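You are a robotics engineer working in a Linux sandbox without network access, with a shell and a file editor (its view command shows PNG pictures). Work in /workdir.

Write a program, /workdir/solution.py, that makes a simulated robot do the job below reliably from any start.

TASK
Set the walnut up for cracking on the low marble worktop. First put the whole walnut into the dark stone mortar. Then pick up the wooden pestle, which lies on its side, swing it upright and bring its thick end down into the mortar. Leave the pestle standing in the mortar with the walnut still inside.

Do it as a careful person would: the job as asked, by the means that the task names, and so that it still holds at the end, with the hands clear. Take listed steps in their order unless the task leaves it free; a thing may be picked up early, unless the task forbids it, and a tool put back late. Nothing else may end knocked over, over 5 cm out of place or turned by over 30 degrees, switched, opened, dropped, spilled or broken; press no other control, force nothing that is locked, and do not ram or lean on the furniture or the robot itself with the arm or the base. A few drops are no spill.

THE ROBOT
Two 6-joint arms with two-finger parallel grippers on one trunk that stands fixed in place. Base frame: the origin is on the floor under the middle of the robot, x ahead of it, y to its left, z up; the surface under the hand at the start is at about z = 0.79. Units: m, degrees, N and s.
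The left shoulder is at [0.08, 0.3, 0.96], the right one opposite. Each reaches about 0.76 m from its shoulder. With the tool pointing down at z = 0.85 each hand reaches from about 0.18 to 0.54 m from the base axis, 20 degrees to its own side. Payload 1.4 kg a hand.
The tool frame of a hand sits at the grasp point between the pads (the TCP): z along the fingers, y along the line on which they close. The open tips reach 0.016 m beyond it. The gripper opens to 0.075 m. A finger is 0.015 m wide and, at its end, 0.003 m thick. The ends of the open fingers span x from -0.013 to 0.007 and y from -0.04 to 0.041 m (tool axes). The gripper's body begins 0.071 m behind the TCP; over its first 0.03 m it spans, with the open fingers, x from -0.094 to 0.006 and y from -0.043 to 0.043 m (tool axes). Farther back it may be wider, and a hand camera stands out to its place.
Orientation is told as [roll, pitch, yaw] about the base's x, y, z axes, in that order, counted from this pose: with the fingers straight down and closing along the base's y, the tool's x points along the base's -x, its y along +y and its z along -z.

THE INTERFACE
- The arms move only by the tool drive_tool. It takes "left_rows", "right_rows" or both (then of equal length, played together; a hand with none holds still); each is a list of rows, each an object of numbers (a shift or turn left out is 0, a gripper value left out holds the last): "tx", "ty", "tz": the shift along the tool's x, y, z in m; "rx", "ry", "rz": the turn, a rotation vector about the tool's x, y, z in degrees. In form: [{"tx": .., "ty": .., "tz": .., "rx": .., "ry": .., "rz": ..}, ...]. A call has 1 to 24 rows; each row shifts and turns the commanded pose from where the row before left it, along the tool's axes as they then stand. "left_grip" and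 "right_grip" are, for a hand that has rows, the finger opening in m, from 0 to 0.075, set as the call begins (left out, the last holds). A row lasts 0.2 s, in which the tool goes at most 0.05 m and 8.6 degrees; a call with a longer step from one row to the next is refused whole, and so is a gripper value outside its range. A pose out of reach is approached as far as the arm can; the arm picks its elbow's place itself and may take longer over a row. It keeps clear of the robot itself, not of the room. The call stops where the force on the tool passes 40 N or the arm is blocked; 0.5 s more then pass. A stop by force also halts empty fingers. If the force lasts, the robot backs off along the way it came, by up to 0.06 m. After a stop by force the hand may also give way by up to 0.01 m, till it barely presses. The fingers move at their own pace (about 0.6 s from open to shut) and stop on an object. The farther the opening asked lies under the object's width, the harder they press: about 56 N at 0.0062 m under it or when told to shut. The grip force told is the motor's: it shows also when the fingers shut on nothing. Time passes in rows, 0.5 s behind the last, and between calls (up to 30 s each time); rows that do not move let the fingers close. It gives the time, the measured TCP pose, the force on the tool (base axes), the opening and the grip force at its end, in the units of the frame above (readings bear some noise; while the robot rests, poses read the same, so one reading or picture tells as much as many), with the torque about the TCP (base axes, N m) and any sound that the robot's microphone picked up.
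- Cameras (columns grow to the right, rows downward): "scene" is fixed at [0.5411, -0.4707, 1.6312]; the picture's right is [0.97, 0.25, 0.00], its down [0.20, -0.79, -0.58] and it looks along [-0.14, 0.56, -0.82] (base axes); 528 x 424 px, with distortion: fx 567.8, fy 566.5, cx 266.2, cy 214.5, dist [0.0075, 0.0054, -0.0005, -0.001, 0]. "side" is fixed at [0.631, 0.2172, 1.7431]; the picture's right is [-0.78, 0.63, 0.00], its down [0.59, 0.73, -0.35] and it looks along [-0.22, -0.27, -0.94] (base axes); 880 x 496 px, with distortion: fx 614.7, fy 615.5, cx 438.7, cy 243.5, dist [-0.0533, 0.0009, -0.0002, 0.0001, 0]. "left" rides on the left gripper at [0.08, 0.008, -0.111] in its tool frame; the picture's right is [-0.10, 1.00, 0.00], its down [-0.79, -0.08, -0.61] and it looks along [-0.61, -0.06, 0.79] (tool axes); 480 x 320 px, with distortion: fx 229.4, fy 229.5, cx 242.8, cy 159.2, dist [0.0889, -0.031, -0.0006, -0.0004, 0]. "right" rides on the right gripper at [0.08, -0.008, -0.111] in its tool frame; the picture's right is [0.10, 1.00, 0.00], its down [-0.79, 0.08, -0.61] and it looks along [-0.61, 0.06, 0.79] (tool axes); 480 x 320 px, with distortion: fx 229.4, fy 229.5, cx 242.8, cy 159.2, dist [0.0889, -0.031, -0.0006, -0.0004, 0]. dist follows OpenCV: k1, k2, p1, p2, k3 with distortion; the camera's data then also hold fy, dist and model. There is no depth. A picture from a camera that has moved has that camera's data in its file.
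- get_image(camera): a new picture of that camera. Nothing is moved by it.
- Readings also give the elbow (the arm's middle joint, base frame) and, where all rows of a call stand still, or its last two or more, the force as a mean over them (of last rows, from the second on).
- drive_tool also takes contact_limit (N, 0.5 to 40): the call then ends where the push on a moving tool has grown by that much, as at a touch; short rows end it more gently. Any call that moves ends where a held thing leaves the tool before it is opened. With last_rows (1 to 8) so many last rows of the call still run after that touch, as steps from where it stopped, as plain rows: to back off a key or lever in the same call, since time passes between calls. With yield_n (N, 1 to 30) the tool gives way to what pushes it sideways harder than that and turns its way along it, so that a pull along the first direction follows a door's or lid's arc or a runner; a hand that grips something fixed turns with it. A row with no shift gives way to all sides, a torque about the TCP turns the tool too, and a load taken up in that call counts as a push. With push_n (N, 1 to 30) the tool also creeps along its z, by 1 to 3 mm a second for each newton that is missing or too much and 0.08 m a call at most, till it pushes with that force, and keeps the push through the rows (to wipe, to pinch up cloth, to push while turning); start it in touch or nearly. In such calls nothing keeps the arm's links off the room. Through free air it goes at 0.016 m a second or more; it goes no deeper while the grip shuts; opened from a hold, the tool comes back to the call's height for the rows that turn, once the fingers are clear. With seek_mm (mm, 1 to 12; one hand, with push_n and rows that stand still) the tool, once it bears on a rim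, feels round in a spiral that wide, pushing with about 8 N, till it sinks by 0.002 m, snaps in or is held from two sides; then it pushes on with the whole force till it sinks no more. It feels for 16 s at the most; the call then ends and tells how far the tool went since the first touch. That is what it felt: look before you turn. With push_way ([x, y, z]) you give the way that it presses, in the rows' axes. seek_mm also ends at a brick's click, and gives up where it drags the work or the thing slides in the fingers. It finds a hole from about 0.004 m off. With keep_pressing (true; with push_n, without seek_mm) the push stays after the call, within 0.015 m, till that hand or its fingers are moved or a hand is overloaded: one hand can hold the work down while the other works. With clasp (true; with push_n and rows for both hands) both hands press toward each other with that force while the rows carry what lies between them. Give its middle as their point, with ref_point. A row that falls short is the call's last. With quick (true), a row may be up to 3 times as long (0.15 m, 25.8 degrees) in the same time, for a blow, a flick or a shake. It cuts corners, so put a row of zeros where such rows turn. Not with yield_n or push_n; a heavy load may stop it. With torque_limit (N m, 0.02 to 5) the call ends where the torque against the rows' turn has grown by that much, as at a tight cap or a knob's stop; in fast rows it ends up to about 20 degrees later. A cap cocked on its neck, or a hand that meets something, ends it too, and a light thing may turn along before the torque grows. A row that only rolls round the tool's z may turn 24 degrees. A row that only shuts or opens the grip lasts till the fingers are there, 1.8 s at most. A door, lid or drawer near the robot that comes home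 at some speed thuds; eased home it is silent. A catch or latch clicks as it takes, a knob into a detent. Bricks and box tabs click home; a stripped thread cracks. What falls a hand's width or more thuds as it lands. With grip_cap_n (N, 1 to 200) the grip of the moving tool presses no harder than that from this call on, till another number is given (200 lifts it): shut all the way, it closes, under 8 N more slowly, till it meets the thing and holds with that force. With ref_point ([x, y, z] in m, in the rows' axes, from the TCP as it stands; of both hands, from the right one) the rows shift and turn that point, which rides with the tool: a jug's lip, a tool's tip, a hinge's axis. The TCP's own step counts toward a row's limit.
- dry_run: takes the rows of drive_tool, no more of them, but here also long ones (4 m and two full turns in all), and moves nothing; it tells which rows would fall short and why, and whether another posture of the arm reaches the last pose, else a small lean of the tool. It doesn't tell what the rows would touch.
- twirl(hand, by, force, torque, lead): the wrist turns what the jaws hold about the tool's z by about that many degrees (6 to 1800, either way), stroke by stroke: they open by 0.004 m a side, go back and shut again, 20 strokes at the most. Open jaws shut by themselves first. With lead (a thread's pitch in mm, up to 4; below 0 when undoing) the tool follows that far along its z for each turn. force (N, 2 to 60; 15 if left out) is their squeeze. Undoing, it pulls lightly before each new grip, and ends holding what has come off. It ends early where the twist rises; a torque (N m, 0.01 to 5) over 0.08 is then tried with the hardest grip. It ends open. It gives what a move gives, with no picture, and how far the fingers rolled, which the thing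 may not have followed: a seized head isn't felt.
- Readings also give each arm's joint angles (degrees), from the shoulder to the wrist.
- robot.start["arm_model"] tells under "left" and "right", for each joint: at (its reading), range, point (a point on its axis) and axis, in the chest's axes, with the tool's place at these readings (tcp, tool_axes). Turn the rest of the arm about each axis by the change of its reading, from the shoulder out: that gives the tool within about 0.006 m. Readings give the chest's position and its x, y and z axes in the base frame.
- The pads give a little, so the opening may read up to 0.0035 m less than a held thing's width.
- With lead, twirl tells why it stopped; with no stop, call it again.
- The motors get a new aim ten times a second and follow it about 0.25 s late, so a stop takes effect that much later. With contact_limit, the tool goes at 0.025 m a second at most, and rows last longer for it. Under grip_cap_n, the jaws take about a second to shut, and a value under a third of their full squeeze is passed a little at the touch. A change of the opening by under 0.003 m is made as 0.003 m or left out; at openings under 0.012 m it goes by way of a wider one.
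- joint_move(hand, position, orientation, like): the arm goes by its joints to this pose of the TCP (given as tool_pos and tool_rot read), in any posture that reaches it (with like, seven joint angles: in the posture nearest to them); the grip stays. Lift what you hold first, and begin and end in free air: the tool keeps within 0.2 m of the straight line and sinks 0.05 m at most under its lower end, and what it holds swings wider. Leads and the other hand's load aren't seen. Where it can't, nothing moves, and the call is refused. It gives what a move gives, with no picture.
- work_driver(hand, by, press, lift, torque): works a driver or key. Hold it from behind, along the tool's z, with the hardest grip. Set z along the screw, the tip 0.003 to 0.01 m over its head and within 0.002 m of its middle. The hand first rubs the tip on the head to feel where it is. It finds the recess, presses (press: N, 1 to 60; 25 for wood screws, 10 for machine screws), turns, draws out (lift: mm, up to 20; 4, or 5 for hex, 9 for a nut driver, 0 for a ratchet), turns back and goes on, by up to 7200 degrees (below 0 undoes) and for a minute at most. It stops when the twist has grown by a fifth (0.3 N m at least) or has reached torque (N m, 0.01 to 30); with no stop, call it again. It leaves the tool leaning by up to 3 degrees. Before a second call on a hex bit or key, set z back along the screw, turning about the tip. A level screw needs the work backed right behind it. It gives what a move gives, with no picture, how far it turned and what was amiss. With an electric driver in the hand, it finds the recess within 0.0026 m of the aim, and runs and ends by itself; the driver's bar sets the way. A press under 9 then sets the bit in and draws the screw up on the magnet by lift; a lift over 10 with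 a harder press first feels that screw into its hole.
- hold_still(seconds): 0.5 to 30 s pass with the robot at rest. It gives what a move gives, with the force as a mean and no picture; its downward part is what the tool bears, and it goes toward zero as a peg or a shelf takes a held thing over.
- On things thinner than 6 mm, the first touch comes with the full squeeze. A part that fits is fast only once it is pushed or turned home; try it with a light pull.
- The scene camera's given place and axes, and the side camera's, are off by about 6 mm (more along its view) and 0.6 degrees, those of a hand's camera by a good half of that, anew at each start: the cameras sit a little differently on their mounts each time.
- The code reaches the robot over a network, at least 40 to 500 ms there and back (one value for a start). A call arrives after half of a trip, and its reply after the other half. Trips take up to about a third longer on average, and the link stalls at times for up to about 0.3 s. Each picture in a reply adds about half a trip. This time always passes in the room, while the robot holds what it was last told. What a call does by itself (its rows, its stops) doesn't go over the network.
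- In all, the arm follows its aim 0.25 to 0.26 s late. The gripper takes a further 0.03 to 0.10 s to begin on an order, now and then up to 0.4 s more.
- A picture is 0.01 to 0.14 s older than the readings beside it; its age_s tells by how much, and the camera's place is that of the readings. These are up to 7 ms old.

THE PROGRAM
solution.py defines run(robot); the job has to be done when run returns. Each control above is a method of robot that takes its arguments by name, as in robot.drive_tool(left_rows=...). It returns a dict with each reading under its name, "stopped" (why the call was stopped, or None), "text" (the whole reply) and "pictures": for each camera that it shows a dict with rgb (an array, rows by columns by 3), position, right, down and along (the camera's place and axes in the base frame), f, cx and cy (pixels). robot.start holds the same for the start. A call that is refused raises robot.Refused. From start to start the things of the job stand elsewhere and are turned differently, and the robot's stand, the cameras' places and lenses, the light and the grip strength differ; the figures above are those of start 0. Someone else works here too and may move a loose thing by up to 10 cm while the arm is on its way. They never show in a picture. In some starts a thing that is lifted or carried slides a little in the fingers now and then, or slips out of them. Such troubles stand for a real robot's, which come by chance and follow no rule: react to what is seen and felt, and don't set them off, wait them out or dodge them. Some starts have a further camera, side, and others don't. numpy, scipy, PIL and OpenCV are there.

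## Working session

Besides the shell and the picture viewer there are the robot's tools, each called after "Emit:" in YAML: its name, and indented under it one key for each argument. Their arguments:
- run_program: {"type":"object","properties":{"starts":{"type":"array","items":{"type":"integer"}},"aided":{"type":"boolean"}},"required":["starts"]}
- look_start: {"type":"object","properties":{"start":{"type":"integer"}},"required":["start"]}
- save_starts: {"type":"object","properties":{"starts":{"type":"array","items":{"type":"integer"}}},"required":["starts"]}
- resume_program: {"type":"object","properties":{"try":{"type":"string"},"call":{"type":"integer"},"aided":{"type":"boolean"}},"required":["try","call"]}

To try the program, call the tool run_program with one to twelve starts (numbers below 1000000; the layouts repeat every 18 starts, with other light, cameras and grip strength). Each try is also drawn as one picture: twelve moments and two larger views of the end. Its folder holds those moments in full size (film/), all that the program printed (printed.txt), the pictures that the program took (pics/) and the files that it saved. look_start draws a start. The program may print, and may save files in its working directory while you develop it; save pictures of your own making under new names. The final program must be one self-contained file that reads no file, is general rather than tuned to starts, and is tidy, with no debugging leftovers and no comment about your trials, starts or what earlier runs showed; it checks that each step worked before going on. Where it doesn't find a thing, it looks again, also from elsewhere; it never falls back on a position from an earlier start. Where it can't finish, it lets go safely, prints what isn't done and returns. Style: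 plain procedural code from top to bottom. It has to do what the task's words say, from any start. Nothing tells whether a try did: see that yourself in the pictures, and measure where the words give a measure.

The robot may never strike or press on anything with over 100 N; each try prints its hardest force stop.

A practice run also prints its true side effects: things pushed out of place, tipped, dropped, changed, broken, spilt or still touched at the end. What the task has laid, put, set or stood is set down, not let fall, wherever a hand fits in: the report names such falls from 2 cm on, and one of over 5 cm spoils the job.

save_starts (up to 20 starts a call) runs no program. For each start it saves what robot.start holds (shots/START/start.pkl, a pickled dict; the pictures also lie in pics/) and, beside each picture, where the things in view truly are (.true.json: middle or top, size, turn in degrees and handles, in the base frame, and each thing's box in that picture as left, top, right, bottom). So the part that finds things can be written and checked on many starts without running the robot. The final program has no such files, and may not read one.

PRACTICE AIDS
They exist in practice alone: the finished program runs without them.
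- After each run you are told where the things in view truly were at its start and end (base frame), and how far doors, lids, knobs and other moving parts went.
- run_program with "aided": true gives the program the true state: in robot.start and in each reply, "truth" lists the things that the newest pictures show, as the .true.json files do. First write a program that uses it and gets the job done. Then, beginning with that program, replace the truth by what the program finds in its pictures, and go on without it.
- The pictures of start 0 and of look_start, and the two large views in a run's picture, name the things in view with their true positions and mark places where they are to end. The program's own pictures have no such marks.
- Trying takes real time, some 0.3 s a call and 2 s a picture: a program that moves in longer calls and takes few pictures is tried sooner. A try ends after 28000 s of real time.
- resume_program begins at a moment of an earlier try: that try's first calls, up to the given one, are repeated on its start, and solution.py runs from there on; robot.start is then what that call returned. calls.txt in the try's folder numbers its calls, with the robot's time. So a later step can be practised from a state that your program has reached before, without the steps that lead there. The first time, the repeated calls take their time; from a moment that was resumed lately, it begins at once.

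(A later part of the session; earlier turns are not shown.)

```bash
cd /workdir && cp solution.py dev/final_v10.py && rm -rf src_v10 && cp -r src src_v10 && md5sum solution.py && python3 - <<'E'
import random,os
used={int(d.split('start')[1]) for d in os.listdir('runs') if 'start' in d}
r=random.Random(2912); out=[]
for lay in [0,3,4,5,6,7,8,10,11,12, 1,2,9,17,13,14,15,16,2,17]:
    while True:
        n=r.randrange(2000,55000)*18+lay
        if n not in used and n<1000000: break
    out.append(n)
print(out[:10]); print(out[10:])
E
```

```text
dc952040671fa2bd2324faac2010b77b  solution.py
[954558, 89085, 235354, 490577, 356694, 676465, 926828, 755344, 987437, 56658]
[934687, 590186, 666171, 399671, 161419, 425336, 841497, 933208, 102260, 422531]
```

Emit:
run_program:
  starts: [954558,89085,235354,490577,356694,676465,926828,755344,987437,56658]

```text
start 954558: the program ran to its end; ended at 152 s after 101 calls; force stops 0; side effects: none; picture: runs/043_start954558/film.png
truly, at the start (base frame, m): walnut middle [0.633, -0.116, 0.806], turned 31.0 degrees; stone mortar middle [0.469, 0.004, 0.848], turned -8.0 degrees; pestle middle [0.55, 0.15, 0.807], turned 0.0 degrees; curtain ring middle [0.332, 0.176, 0.7], slid to 0.0 (shut 0.0, open 0.159); pecorino piece middle [0.62, -0.39, 0.825], turned -96.0 degrees; curtain ring middle [0.332, -0.14, 0.7], slid to 0.0 (shut 0.0, open 0.399); pecorino piece middle [0.62, -0.45, 0.825], turned -82.0 degrees; wooden board middle [0.65, -0.42, 0.8], turned -90.0 degrees; dry bread crust middle [0.675, -0.39, 0.825], turned -98.0 degrees; curtain ring middle [0.332, 0.055, 0.7], slid to 0.0 (shut 0.0, open 0.239); curtain ring middle [0.332, -0.051, 0.7], slid to 0.0 (shut 0.0, open 0.319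); dry bread crust middle [0.675, -0.45, 0.825], turned -95.0 degrees
truly, at the end (base frame, m): walnut middle [0.455, 0.02, 0.837], turned 47.0 degrees; stone mortar middle [0.469, 0.004, 0.848], turned -8.0 degrees; pestle middle [0.49, -0.031, 0.914], turned 168.0 degrees; pecorino piece middle [0.62, -0.39, 0.825], turned -96.0 degrees; pecorino piece middle [0.62, -0.45, 0.825], turned -82.0 degrees; wooden board middle [0.65, -0.42, 0.8], turned -90.0 degrees; dry bread crust middle [0.675, -0.39, 0.825], turned -98.0 degrees; dry bread crust middle [0.675, -0.45, 0.825], turned -95.0 degrees
truly, parts that move: curtain ring slides from 0 (shut) to 159 (open) mm: 0 at the start, 0 to 0 on the way, 0 at the end; curtain ring slides from 0 (shut) to 399 (open) mm: 0 at the start, 0 to 0 on the way, 0 at the end; curtain ring slides from 0 (shut) to 239 (open) mm: 0 at the start, 0 to 0 on the way, 0 at the end; curtain ring slides from 0 (shut) to 319 (open) mm: 0 at the start, 0 to 0 on the way, 0 at the end; oven door turns from 0 (shut) to 88 (open) degrees: -0 at the start, -0 to -0 on the way, -0 at the end; curtain ring slides from 0 (shut) to 80 (open) mm: 0 at the start, 0 to 0 on the way, 0 at the end
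The walnut is in the mortar and the pestle stands in it.

start 89085: the program ran to its end; ended at 176 s after 104 calls; force stops 0; side effects: none; picture: runs/043_start89085/film.png
truly, at the start (base frame, m): walnut middle [0.405, -0.116, 0.806], turned 111.0 degrees; stone mortar middle [0.609, -0.066, 0.848], turned -49.0 degrees; pestle middle [0.55, 0.15, 0.807], turned 0.0 degrees; curtain ring middle [0.332, 0.318, 0.7], slid to 0.0 (shut 0.0, open 0.08); curtain ring middle [0.332, -0.252, 0.7], slid to 0.0 (shut 0.0, open 0.478); curtain ring middle [0.332, -0.366, 0.7], slid to 0.0 (shut 0.0, open 0.558); curtain ring middle [0.332, 0.176, 0.7], slid to 0.0 (shut 0.0, open 0.159); pecorino piece middle [0.62, -0.39, 0.825], turned -96.0 degrees; curtain ring middle [0.332, -0.455, 0.7], slid to 0.0 (shut 0.0, open 0.638); curtain ring middle [0.332, -0.14, 0.7], slid to 0.0 (shut 0.0, open 0.399); wooden board middle [0.65, -0.42, 0.8], turned -90.0 degrees; dry bread crust middle [0.675, -0.39, 0.825], turned -98.0 degrees; curtain ring middle [0.332, -0.544, 0.7], slid to 0.0 (shut 0.0, open 0.718); curtain ring middle [0.332, 0.055, 0.7], slid to 0.0 (shut 0.0, open 0.239); dry bread crust middle [0.675, -0.45, 0.825], turned -95.0 degrees; curtain ring middle [0.332, -0.051, 0.7], slid to 0.0 (shut 0.0, open 0.319)
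truly, at the end (base frame, m): walnut middle [0.622, -0.053, 0.836], turned 100.0 degrees; stone mortar middle [0.609, -0.066, 0.848], turned -49.0 degrees; pestle middle [0.605, -0.107, 0.914], turned 153.0 degrees; curtain ring middle [0.332, -0.252, 0.7], slid to 0.0 (shut 0.0, open 0.478); pecorino piece middle [0.62, -0.39, 0.825], turned -96.0 degrees; curtain ring middle [0.332, 0.318, 0.7], slid to 0.0 (shut 0.0, open 0.08); curtain ring middle [0.332, -0.366, 0.7], slid to 0.0 (shut 0.0, open 0.558); pecorino piece middle [0.62, -0.45, 0.825], turned -82.0 degrees; curtain ring middle [0.332, -0.455, 0.7], slid to 0.0 (shut 0.0, open 0.638); curtain ring middle [0.332, -0.14, 0.7], slid to 0.0 (shut 0.0, open 0.399); wooden board middle [0.65, -0.42, 0.8], turned -90.0 degrees; dry bread crust middle [0.675, -0.39, 0.825], turned -98.0 degrees; dry bread crust middle [0.675, -0.45, 0.825], turned -95.0 degrees
truly, parts that move: curtain ring slides from 0 (shut) to 80 (open) mm: 0 at the start, 0 to 0 on the way, 0 at the end; curtain ring slides from 0 (shut) to 478 (open) mm: 0 at the start, 0 to 0 on the way, 0 at the end; curtain ring slides from 0 (shut) to 558 (open) mm: 0 at the start, 0 to 0 on the way, 0 at the end; curtain ring slides from 0 (shut) to 159 (open) mm: 0 at the start, 0 to 0 on the way, 0 at the end; curtain ring slides from 0 (shut) to 638 (open) mm: 0 at the start, 0 to 0 on the way, 0 at the end; curtain ring slides from 0 (shut) to 399 (open) mm: 0 at the start, 0 to 0 on the way, 0 at the end; curtain ring slides from 0 (shut) to 718 (open) mm: 0 at the start, 0 to 0 on the way, 0 at the end; curtain ring slides from 0 (shut) to 239 (open) mm: 0 at the start, 0 to 0 on the way, 0 at the end
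The walnut is in the mortar and the pestle stands in it.

start 235354: the program ran to its end; ended at 149 s after 101 calls; force stops 0; side effects: none; picture: runs/043_start235354/film.png
truly, at the start (base frame, m): walnut middle [0.459, -0.133, 0.806], turned -49.0 degrees; stone mortar middle [0.755, 0.024, 0.848], turned -95.0 degrees; pestle middle [0.6, 0.2, 0.807], turned 0.0 degrees; curtain ring middle [0.382, -0.316, 0.7], slid to 0.0 (shut 0.0, open 0.558); curtain ring middle [0.382, 0.368, 0.7], slid to 0.0 (shut 0.0, open 0.08); curtain ring middle [0.382, 0.226, 0.7], slid to 0.0 (shut 0.0, open 0.159); curtain ring middle [0.382, -0.405, 0.7], slid to 0.0 (shut 0.0, open 0.638); curtain ring middle [0.382, -0.202, 0.7], slid to 0.0 (shut 0.0, open 0.478); curtain ring middle [0.382, -0.494, 0.7], slid to 0.0 (shut 0.0, open 0.718); curtain ring middle [0.382, 0.105, 0.7], slid to 0.0 (shut 0.0, open 0.239); curtain ring middle [0.382, -0.09, 0.7], slid to 0.0 (shut 0.0, open 0.399); wooden board middle [0.7, -0.37, 0.8], turned -90.0 degrees; curtain ring middle [0.382, -0.001, 0.7], slid to 0.0 (shut 0.0, open 0.319)
truly, at the end (base frame, m): walnut middle [0.744, 0.01, 0.835], turned -45.0 degrees; stone mortar middle [0.755, 0.024, 0.848], turned -95.0 degrees; pestle middle [0.777, 0.059, 0.915], turned 165.0 degrees; curtain ring middle [0.382, -0.202, 0.7], slid to 0.0 (shut 0.0, open 0.478); pecorino piece middle [0.67, -0.34, 0.825], turned -96.0 degrees; curtain ring middle [0.382, -0.09, 0.7], slid to 0.0 (shut 0.0, open 0.399); wooden board middle [0.7, -0.37, 0.8], turned -90.0 degrees; dry bread crust middle [0.725, -0.34, 0.825], turned -98.0 degrees; curtain ring middle [0.382, -0.001, 0.7], slid to 0.0 (shut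 0.0, open 0.319)
truly, parts that move: curtain ring slides from 0 (shut) to 558 (open) mm: 0 at the start, 0 to 0 on the way, 0 at the end; curtain ring slides from 0 (shut) to 80 (open) mm: 0 at the start, 0 to 0 on the way, 0 at the end; curtain ring slides from 0 (shut) to 159 (open) mm: 0 at the start, 0 to 0 on the way, 0 at the end; curtain ring slides from 0 (shut) to 638 (open) mm: 0 at the start, 0 to 0 on the way, 0 at the end; curtain ring slides from 0 (shut) to 478 (open) mm: 0 at the start, 0 to 0 on the way, 0 at the end; curtain ring slides from 0 (shut) to 718 (open) mm: 0 at the start, 0 to 0 on the way, 0 at the end; curtain ring slides from 0 (shut) to 239 (open) mm: 0 at the start, 0 to 0 on the way, 0 at the end; curtain ring slides from 0 (shut) to 399 (open) mm: 0 at the start, 0 to 0 on the way, 0 at the end
The walnut is in the mortar and the pestle stands in it.

start 490577: the program ran to its end; ended at 145 s after 101 calls; force stops 0; side effects: none; picture: runs/043_start490577/film.png
truly, at the start (base frame, m): walnut middle [0.408, -0.176, 0.806], turned 10.0 degrees; stone mortar middle [0.616, -0.031, 0.848], turned -144.0 degrees; pestle middle [0.5, 0.1, 0.807], turned 0.0 degrees; pecorino piece middle [0.57, -0.44, 0.825], turned -96.0 degrees; pecorino piece middle [0.57, -0.5, 0.825], turned -82.0 degrees; dry bread crust middle [0.625, -0.44, 0.825], turned -98.0 degrees; wooden board middle [0.6, -0.47, 0.8], turned -90.0 degrees; dry bread crust middle [0.625, -0.5, 0.825], turned -95.0 degrees; curtain ring middle [0.282, 0.635, 0.87], slid to 0.0 (shut 0.0, open 0.08)
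truly, at the end (base frame, m): walnut middle [0.611, -0.012, 0.836], turned -175.0 degrees; stone mortar middle [0.616, -0.031, 0.848], turned -144.0 degrees; pestle middle [0.631, -0.071, 0.915], turned 157.0 degrees; pecorino piece middle [0.57, -0.44, 0.825], turned -96.0 degrees; pecorino piece middle [0.57, -0.5, 0.825], turned -82.0 degrees; dry bread crust middle [0.625, -0.44, 0.825], turned -98.0 degrees; wooden board middle [0.6, -0.47, 0.8], turned -90.0 degrees; dry bread crust middle [0.625, -0.5, 0.825], turned -95.0 degrees; curtain ring middle [0.282, 0.635, 0.87], slid to 0.0 (shut 0.0, open 0.08)
truly, parts that move: curtain ring slides from 0 (shut) to 80 (open) mm: 0 at the start, 0 to 0 on the way, 0 at the end; oven door turns from 0 (shut) to 88 (open) degrees: -0 at the start, -0 to -0 on the way, -0 at the end
The walnut is in the mortar and the pestle stands in it.

start 356694: the program ran to its end; ended at 166 s after 105 calls; force stops 0; side effects: none; picture: runs/043_start356694/film.png
truly, at the start (base frame, m): walnut middle [0.602, -0.191, 0.806], turned 150.0 degrees; stone mortar middle [0.645, 0.003, 0.848], turned 144.0 degrees; pestle middle [0.55, 0.2, 0.807], turned 0.0 degrees; curtain ring middle [0.332, -0.202, 0.7], slid to 0.0 (shut 0.0, open 0.478); pecorino piece middle [0.62, -0.34, 0.825], turned -96.0 degrees; pecorino piece middle [0.62, -0.4, 0.825], turned -82.0 degrees; wooden board middle [0.65, -0.37, 0.8], turned -90.0 degrees; curtain ring middle [0.332, 0.105, 0.7], slid to 0.0 (shut 0.0, open 0.239); dry bread crust middle [0.675, -0.34, 0.825], turned -98.0 degrees; curtain ring middle [0.332, -0.09, 0.7], slid to 0.0 (shut 0.0, open 0.399); dry bread crust middle [0.675, -0.4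, 0.825], turned -95.0 degrees; bowl middle [0.665, -0.65, 0.821], turned 103.0 degrees
truly, at the end (base frame, m): walnut middle [0.664, 0.002, 0.837], turned 165.0 degrees; stone mortar middle [0.645, 0.003, 0.848], turned 144.0 degrees; pestle middle [0.613, -0.025, 0.915], turned 121.0 degrees; pecorino piece middle [0.62, -0.34, 0.825], turned -96.0 degrees; pecorino piece middle [0.62, -0.4, 0.825], turned -82.0 degrees; wooden board middle [0.65, -0.37, 0.8], turned -90.0 degrees; dry bread crust middle [0.675, -0.34, 0.825], turned -98.0 degrees; dry bread crust middle [0.675, -0.4, 0.825], turned -95.0 degrees
truly, parts that move: curtain ring slides from 0 (shut) to 478 (open) mm: 0 at the start, 0 to 0 on the way, 0 at the end; curtain ring slides from 0 (shut) to 239 (open) mm: 0 at the start, 0 to 0 on the way, 0 at the end; curtain ring slides from 0 (shut) to 399 (open) mm: 0 at the start, 0 to 0 on the way, 0 at the end; oven door turns from 0 (shut) to 88 (open) degrees: -0 at the start, -0 to -0 on the way, -0 at the end
The walnut is in the mortar and the pestle stands in it.

start 676465: the program ran to its end; ended at 187 s after 103 calls; force stops 0; side effects: none; picture: runs/043_start676465/film.png
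truly, at the start (base frame, m): walnut middle [0.47, -0.072, 0.806], turned 14.0 degrees; stone mortar middle [0.655, -0.034, 0.848], turned -162.0 degrees; pestle middle [0.6, 0.15, 0.807], turned 0.0 degrees; curtain ring middle [0.382, 0.318, 0.7], slid to 0.0 (shut 0.0, open 0.08); curtain ring middle [0.382, -0.252, 0.7], slid to 0.0 (shut 0.0, open 0.478); curtain ring middle [0.382, -0.366, 0.7], slid to 0.0 (shut 0.0, open 0.558); curtain ring middle [0.382, 0.176, 0.7], slid to 0.0 (shut 0.0, open 0.159); curtain ring middle [0.382, -0.455, 0.7], slid to 0.0 (shut 0.0, open 0.638); curtain ring middle [0.382, -0.14, 0.7], slid to 0.0 (shut 0.0, open 0.399); pecorino piece middle [0.67, -0.39, 0.825], turned -96.0 degrees; curtain ring middle [0.382, -0.544, 0.7], slid to 0.0 (shut 0.0, open 0.718); curtain ring middle [0.382, 0.055, 0.7], slid to 0.0 (shut 0.0, open 0.239); curtain ring middle [0.382, -0.051, 0.7], slid to 0.0 (shut 0.0, open 0.319); pecorino piece middle [0.67, -0.45, 0.825], turned -82.0 degrees; wooden board middle [0.7, -0.42, 0.8], turned -90.0 degrees; dry bread crust middle [0.725, -0.39, 0.825], turned -98.0 degrees
truly, at the end (base frame, m): walnut middle [0.674, -0.031, 0.836], turned -25.0 degrees; stone mortar middle [0.655, -0.034, 0.848], turned -162.0 degrees; pestle middle [0.622, -0.059, 0.915], turned 140.0 degrees; curtain ring middle [0.382, -0.252, 0.7], slid to 0.0 (shut 0.0, open 0.478); curtain ring middle [0.382, -0.366, 0.7], slid to 0.0 (shut 0.0, open 0.558); curtain ring middle [0.382, 0.318, 0.7], slid to 0.0 (shut 0.0, open 0.08); curtain ring middle [0.382, 0.176, 0.7], slid to 0.0 (shut 0.0, open 0.159); curtain ring middle [0.382, -0.455, 0.7], slid to 0.0 (shut 0.0, open 0.638); curtain ring middle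 [0.382, -0.14, 0.7], slid to 0.0 (shut 0.0, open 0.399); pecorino piece middle [0.67, -0.39, 0.825], turned -96.0 degrees; pecorino piece middle [0.67, -0.45, 0.825], turned -82.0 degrees; curtain ring middle [0.382, -0.544, 0.7], slid to 0.0 (shut 0.0, open 0.718); curtain ring middle [0.382, -0.051, 0.7], slid to 0.0 (shut 0.0, open 0.319); wooden board middle [0.7, -0.42, 0.8], turned -90.0 degrees; dry bread crust middle [0.725, -0.39, 0.825], turned -98.0 degrees; dry bread crust middle [0.725, -0.45, 0.825], turned -95.0 degrees
truly, parts that move: curtain ring slides from 0 (shut) to 80 (open) mm: 0 at the start, 0 to 0 on the way, 0 at the end; curtain ring slides from 0 (shut) to 478 (open) mm: 0 at the start, 0 to 0 on the way, 0 at the end; curtain ring slides from 0 (shut) to 558 (open) mm: 0 at the start, 0 to 0 on the way, 0 at the end; curtain ring slides from 0 (shut) to 159 (open) mm: 0 at the start, 0 to 0 on the way, 0 at the end; curtain ring slides from 0 (shut) to 638 (open) mm: 0 at the start, 0 to 0 on the way, 0 at the end; curtain ring slides from 0 (shut) to 399 (open) mm: 0 at the start, 0 to 0 on the way, 0 at the end; curtain ring slides from 0 (shut) to 718 (open) mm: 0 at the start, 0 to 0 on the way, 0 at the end; curtain ring slides from 0 (shut) to 239 (open) mm: 0 at the start, 0 to 0 on the way, 0 at the end
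The walnut is in the mortar and the pestle stands in it.

start 926828: the program ran to its end; ended at 146 s after 101 calls; force stops 0; side effects: none; picture: runs/043_start926828/film.png
truly, at the start (base frame, m): walnut middle [0.443, -0.266, 0.806], turned -55.0 degrees; stone mortar middle [0.472, -0.039, 0.848], turned 103.0 degrees; pestle middle [0.55, 0.1, 0.807], turned 0.0 degrees; curtain ring middle [0.332, -0.19, 0.7], slid to 0.0 (shut 0.0, open 0.399); curtain ring middle [0.332, 0.126, 0.7], slid to 0.0 (shut 0.0, open 0.159); pecorino piece middle [0.62, -0.44, 0.825], turned -96.0 degrees; curtain ring middle [0.332, -0.101, 0.7], slid to 0.0 (shut 0.0, open 0.319); pecorino piece middle [0.62, -0.5, 0.825], turned -82.0 degrees; wooden board middle [0.65, -0.47, 0.8], turned -90.0 degrees; dry bread crust middle [0.675, -0.44, 0.825], turned -98.0 degrees; dry bread crust middle [0.675, -0.5, 0.825], turned -95.0 degrees
truly, at the end (base frame, m): walnut middle [0.454, -0.043, 0.836], turned -43.0 degrees; stone mortar middle [0.472, -0.039, 0.848], turned 102.0 degrees; pestle middle [0.515, -0.043, 0.915], turned 85.0 degrees; pecorino piece middle [0.62, -0.44, 0.825], turned -96.0 degrees; pecorino piece middle [0.62, -0.5, 0.825], turned -82.0 degrees; dry bread crust middle [0.675, -0.44, 0.825], turned -98.0 degrees; wooden board middle [0.65, -0.47, 0.8], turned -90.0 degrees; dry bread crust middle [0.675, -0.5, 0.825], turned -95.0 degrees
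truly, parts that move: curtain ring slides from 0 (shut) to 399 (open) mm: 0 at the start, 0 to 0 on the way, 0 at the end; curtain ring slides from 0 (shut) to 159 (open) mm: 0 at the start, 0 to 0 on the way, 0 at the end; curtain ring slides from 0 (shut) to 319 (open) mm: 0 at the start, 0 to 0 on the way, 0 at the end; curtain ring slides from 0 (shut) to 239 (open) mm: 0 at the start, 0 to 0 on the way, 0 at the end; curtain ring slides from 0 (shut) to 80 (open) mm: 0 at the start, 0 to 0 on the way, 0 at the end
The walnut is in the mortar and the pestle stands in it.

start 755344: the program ran to its end; ended at 163 s after 101 calls; force stops 0; side effects: none; picture: runs/043_start755344/film.png
truly, at the start (base frame, m): walnut middle [0.517, -0.13, 0.806], turned 112.0 degrees; stone mortar middle [0.685, -0.109, 0.848], turned -86.0 degrees; pestle middle [0.6, 0.2, 0.807], turned 0.0 degrees; curtain ring middle [0.382, -0.316, 0.7], slid to 0.0 (shut 0.0, open 0.558); curtain ring middle [0.382, 0.368, 0.7], slid to 0.0 (shut 0.0, open 0.08); curtain ring middle [0.382, 0.226, 0.7], slid to 0.0 (shut 0.0, open 0.159); curtain ring middle [0.382, -0.202, 0.7], slid to 0.0 (shut 0.0, open 0.478); curtain ring middle [0.382, -0.405, 0.7], slid to 0.0 (shut 0.0, open 0.638); curtain ring middle [0.382, -0.494, 0.7], slid to 0.0 (shut 0.0, open 0.718); curtain ring middle [0.382, 0.105, 0.7], slid to 0.0 (shut 0.0, open 0.239); curtain ring middle [0.382, -0.09, 0.7], slid to 0.0 (shut 0.0, open 0.399); pecorino piece middle [0.67, -0.34, 0.825], turned -96.0 degrees; pecorino piece middle [0.67, -0.4, 0.825], turned -82.0 degrees; wooden board middle [0.7, -0.37, 0.8], turned -90.0 degrees; dry bread crust middle [0.725, -0.34, 0.825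], turned -98.0 degrees; dry bread crust middle [0.725, -0.4, 0.825], turned -95.0 degrees
truly, at the end (base frame, m): walnut middle [0.702, -0.099, 0.836], turned 57.0 degrees; stone mortar middle [0.685, -0.109, 0.848], turned -86.0 degrees; pestle middle [0.65, -0.131, 0.915], turned 156.0 degrees; pecorino piece middle [0.67, -0.34, 0.825], turned -96.0 degrees; pecorino piece middle [0.67, -0.4, 0.825], turned -82.0 degrees; curtain ring middle [0.382, -0.09, 0.7], slid to 0.0 (shut 0.0, open 0.399); wooden board middle [0.7, -0.37, 0.8], turned -90.0 degrees; dry bread crust middle [0.725, -0.34, 0.825], turned -98.0 degrees; dry bread crust middle [0.725, -0.4, 0.825], turned -95.0 degrees; curtain ring middle [0.382, -0.001, 0.7], slid to 0.0 (shut 0.0, open 0.319); curtain ring middle [0.382, -0.649, 0.7], slid to 0.0 (shut 0.0, open 0.797)
truly, parts that move: curtain ring slides from 0 (shut) to 558 (open) mm: 0 at the start, 0 to 0 on the way, 0 at the end; curtain ring slides from 0 (shut) to 80 (open) mm: 0 at the start, 0 to 0 on the way, 0 at the end; curtain ring slides from 0 (shut) to 159 (open) mm: 0 at the start, 0 to 0 on the way, 0 at the end; curtain ring slides from 0 (shut) to 478 (open) mm: 0 at the start, 0 to 0 on the way, 0 at the end; curtain ring slides from 0 (shut) to 638 (open) mm: 0 at the start, 0 to 0 on the way, 0 at the end; curtain ring slides from 0 (shut) to 718 (open) mm: 0 at the start, 0 to 0 on the way, 0 at the end; curtain ring slides from 0 (shut) to 239 (open) mm: 0 at the start, 0 to 0 on the way, 0 at the end; curtain ring slides from 0 (shut) to 399 (open) mm: 0 at the start, 0 to 0 on the way, 0 at the end
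The walnut is in the mortar and the pestle stands in it.

start 987437: the program ran to its end; ended at 168 s after 105 calls; force stops 0; side effects: none; picture: runs/043_start987437/film.png
truly, at the start (base frame, m): walnut middle [0.644, -0.238, 0.806], turned -151.0 degrees; stone mortar middle [0.685, -0.032, 0.848], turned -156.0 degrees; pestle middle [0.6, 0.1, 0.807], turned 0.0 degrees; curtain ring middle [0.382, -0.302, 0.7], slid to 0.0 (shut 0.0, open 0.478); curtain ring middle [0.382, 0.268, 0.7], slid to 0.0 (shut 0.0, open 0.08); curtain ring middle [0.382, -0.416, 0.7], slid to 0.0 (shut 0.0, open 0.558); curtain ring middle [0.382, -0.19, 0.7], slid to 0.0 (shut 0.0, open 0.399); curtain ring middle [0.382, 0.126, 0.7], slid to 0.0 (shut 0.0, open 0.159); curtain ring middle [0.382, -0.505, 0.7], slid to 0.0 (shut 0.0, open 0.638); curtain ring middle [0.382, -0.101, 0.7], slid to 0.0 (shut 0.0, open 0.319); pecorino piece middle [0.67, -0.44, 0.825], turned -96.0 degrees; pecorino piece middle [0.67, -0.5, 0.825], turned -82.0 degrees; curtain ring middle [0.382, 0.005, 0.7], slid to 0.0 (shut 0.0, open 0.239); wooden board middle [0.7, -0.47, 0.8], turned -90.0 degrees; dry bread crust middle [0.725, -0.44, 0.825], turned -98.0 degrees; dry bread crust middle [0.725, -0.5, 0.825], turned -95.0 degrees
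truly, at the end (base frame, m): walnut middle [0.689, -0.015, 0.835], turned -121.0 degrees; stone mortar middle [0.685, -0.032, 0.848], turned -156.0 degrees; pestle middle [0.672, -0.071, 0.915], turned 160.0 degrees; curtain ring middle [0.382, -0.19, 0.7], slid to 0.0 (shut 0.0, open 0.399); curtain ring middle [0.382, -0.101, 0.7], slid to 0.0 (shut 0.0, open 0.319); pecorino piece middle [0.67, -0.44, 0.825], turned -96.0 degrees; pecorino piece middle [0.67, -0.5, 0.825], turned -82.0 degrees; dry bread crust middle [0.725, -0.44, 0.825], turned -98.0 degrees; wooden board middle [0.7, -0.47, 0.8], turned -90.0 degrees; curtain ring middle [0.382, 0.005, 0.7], slid to 0.0 (shut 0.0, open 0.239); dry bread crust middle [0.725, -0.5, 0.825], turned -95.0 degrees
truly, parts that move: curtain ring slides from 0 (shut) to 478 (open) mm: 0 at the start, 0 to 0 on the way, 0 at the end; curtain ring slides from 0 (shut) to 80 (open) mm: 0 at the start, 0 to 0 on the way, 0 at the end; curtain ring slides from 0 (shut) to 558 (open) mm: 0 at the start, 0 to 0 on the way, 0 at the end; curtain ring slides from 0 (shut) to 399 (open) mm: 0 at the start, 0 to 0 on the way, 0 at the end; curtain ring slides from 0 (shut) to 159 (open) mm: 0 at the start, 0 to 0 on the way, 0 at the end; curtain ring slides from 0 (shut) to 638 (open) mm: 0 at the start, 0 to 0 on the way, 0 at the end; curtain ring slides from 0 (shut) to 319 (open) mm: 0 at the start, 0 to 0 on the way, 0 at the end; curtain ring slides from 0 (shut) to 239 (open) mm: 0 at the start, 0 to 0 on the way, 0 at the end
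The walnut is in the mortar and the pestle stands in it.

start 56658: the program ran to its end; ended at 145 s after 102 calls; force stops 0; side effects: none; picture: runs/043_start56658/film.png
truly, at the start (base frame, m): walnut middle [0.643, -0.239, 0.806], turned 93.0 degrees; stone mortar middle [0.7, -0.043, 0.848], turned 94.0 degrees; pestle middle [0.6, 0.1, 0.807], turned 0.0 degrees; curtain ring middle [0.382, -0.302, 0.7], slid to 0.0 (shut 0.0, open 0.478); curtain ring middle [0.382, 0.268, 0.7], slid to 0.0 (shut 0.0, open 0.08); curtain ring middle [0.382, -0.19, 0.7], slid to 0.0 (shut 0.0, open 0.399); curtain ring middle [0.382, -0.416, 0.7], slid to 0.0 (shut 0.0, open 0.558); curtain ring middle [0.382, 0.126, 0.7], slid to 0.0 (shut 0.0, open 0.159); curtain ring middle [0.382, -0.101, 0.7], slid to 0.0 (shut 0.0, open 0.319); curtain ring middle [0.382, -0.505, 0.7], slid to 0.0 (shut 0.0, open 0.638); pecorino piece middle [0.67, -0.44, 0.825], turned -96.0 degrees; pecorino piece middle [0.67, -0.5, 0.825], turned -82.0 degrees; curtain ring middle [0.382, 0.005, 0.7], slid to 0.0 (shut 0.0, open 0.239); wooden board middle [0.7, -0.47, 0.8], turned -90.0 degrees; dry bread crust middle [0.725, -0.44, 0.825], turned -98.0 degrees; dry bread crust middle [0.725, -0.5, 0.825], turned -95.0 degrees
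truly, at the end (base frame, m): walnut middle [0.684, -0.052, 0.834], turned 102.0 degrees; stone mortar middle [0.7, -0.043, 0.848], turned 94.0 degrees; pestle middle [0.727, -0.011, 0.915], turned 156.0 degrees; curtain ring middle [0.382, -0.19, 0.7], slid to 0.0 (shut 0.0, open 0.399); curtain ring middle [0.382, -0.101, 0.7], slid to 0.0 (shut 0.0, open 0.319); pecorino piece middle [0.67, -0.44, 0.825], turned -96.0 degrees; pecorino piece middle [0.67, -0.5, 0.825], turned -82.0 degrees; dry bread crust middle [0.725, -0.44, 0.825], turned -98.0 degrees; wooden board middle [0.7, -0.47, 0.8], turned -90.0 degrees; dry bread crust middle [0.725, -0.5, 0.825], turned -95.0 degrees
truly, parts that move: curtain ring slides from 0 (shut) to 478 (open) mm: 0 at the start, 0 to 0 on the way, 0 at the end; curtain ring slides from 0 (shut) to 80 (open) mm: 0 at the start, 0 to 0 on the way, 0 at the end; curtain ring slides from 0 (shut) to 399 (open) mm: 0 at the start, 0 to 0 on the way, 0 at the end; curtain ring slides from 0 (shut) to 558 (open) mm: 0 at the start, 0 to 0 on the way, 0 at the end; curtain ring slides from 0 (shut) to 159 (open) mm: 0 at the start, 0 to 0 on the way, 0 at the end; curtain ring slides from 0 (shut) to 319 (open) mm: 0 at the start, 0 to 0 on the way, 0 at the end; curtain ring slides from 0 (shut) to 638 (open) mm: 0 at the start, 0 to 0 on the way, 0 at the end; curtain ring slides from 0 (shut) to 239 (open) mm: 0 at the start, 0 to 0 on the way, 0 at the end
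The walnut is in the mortar and the pestle stands in it.
```

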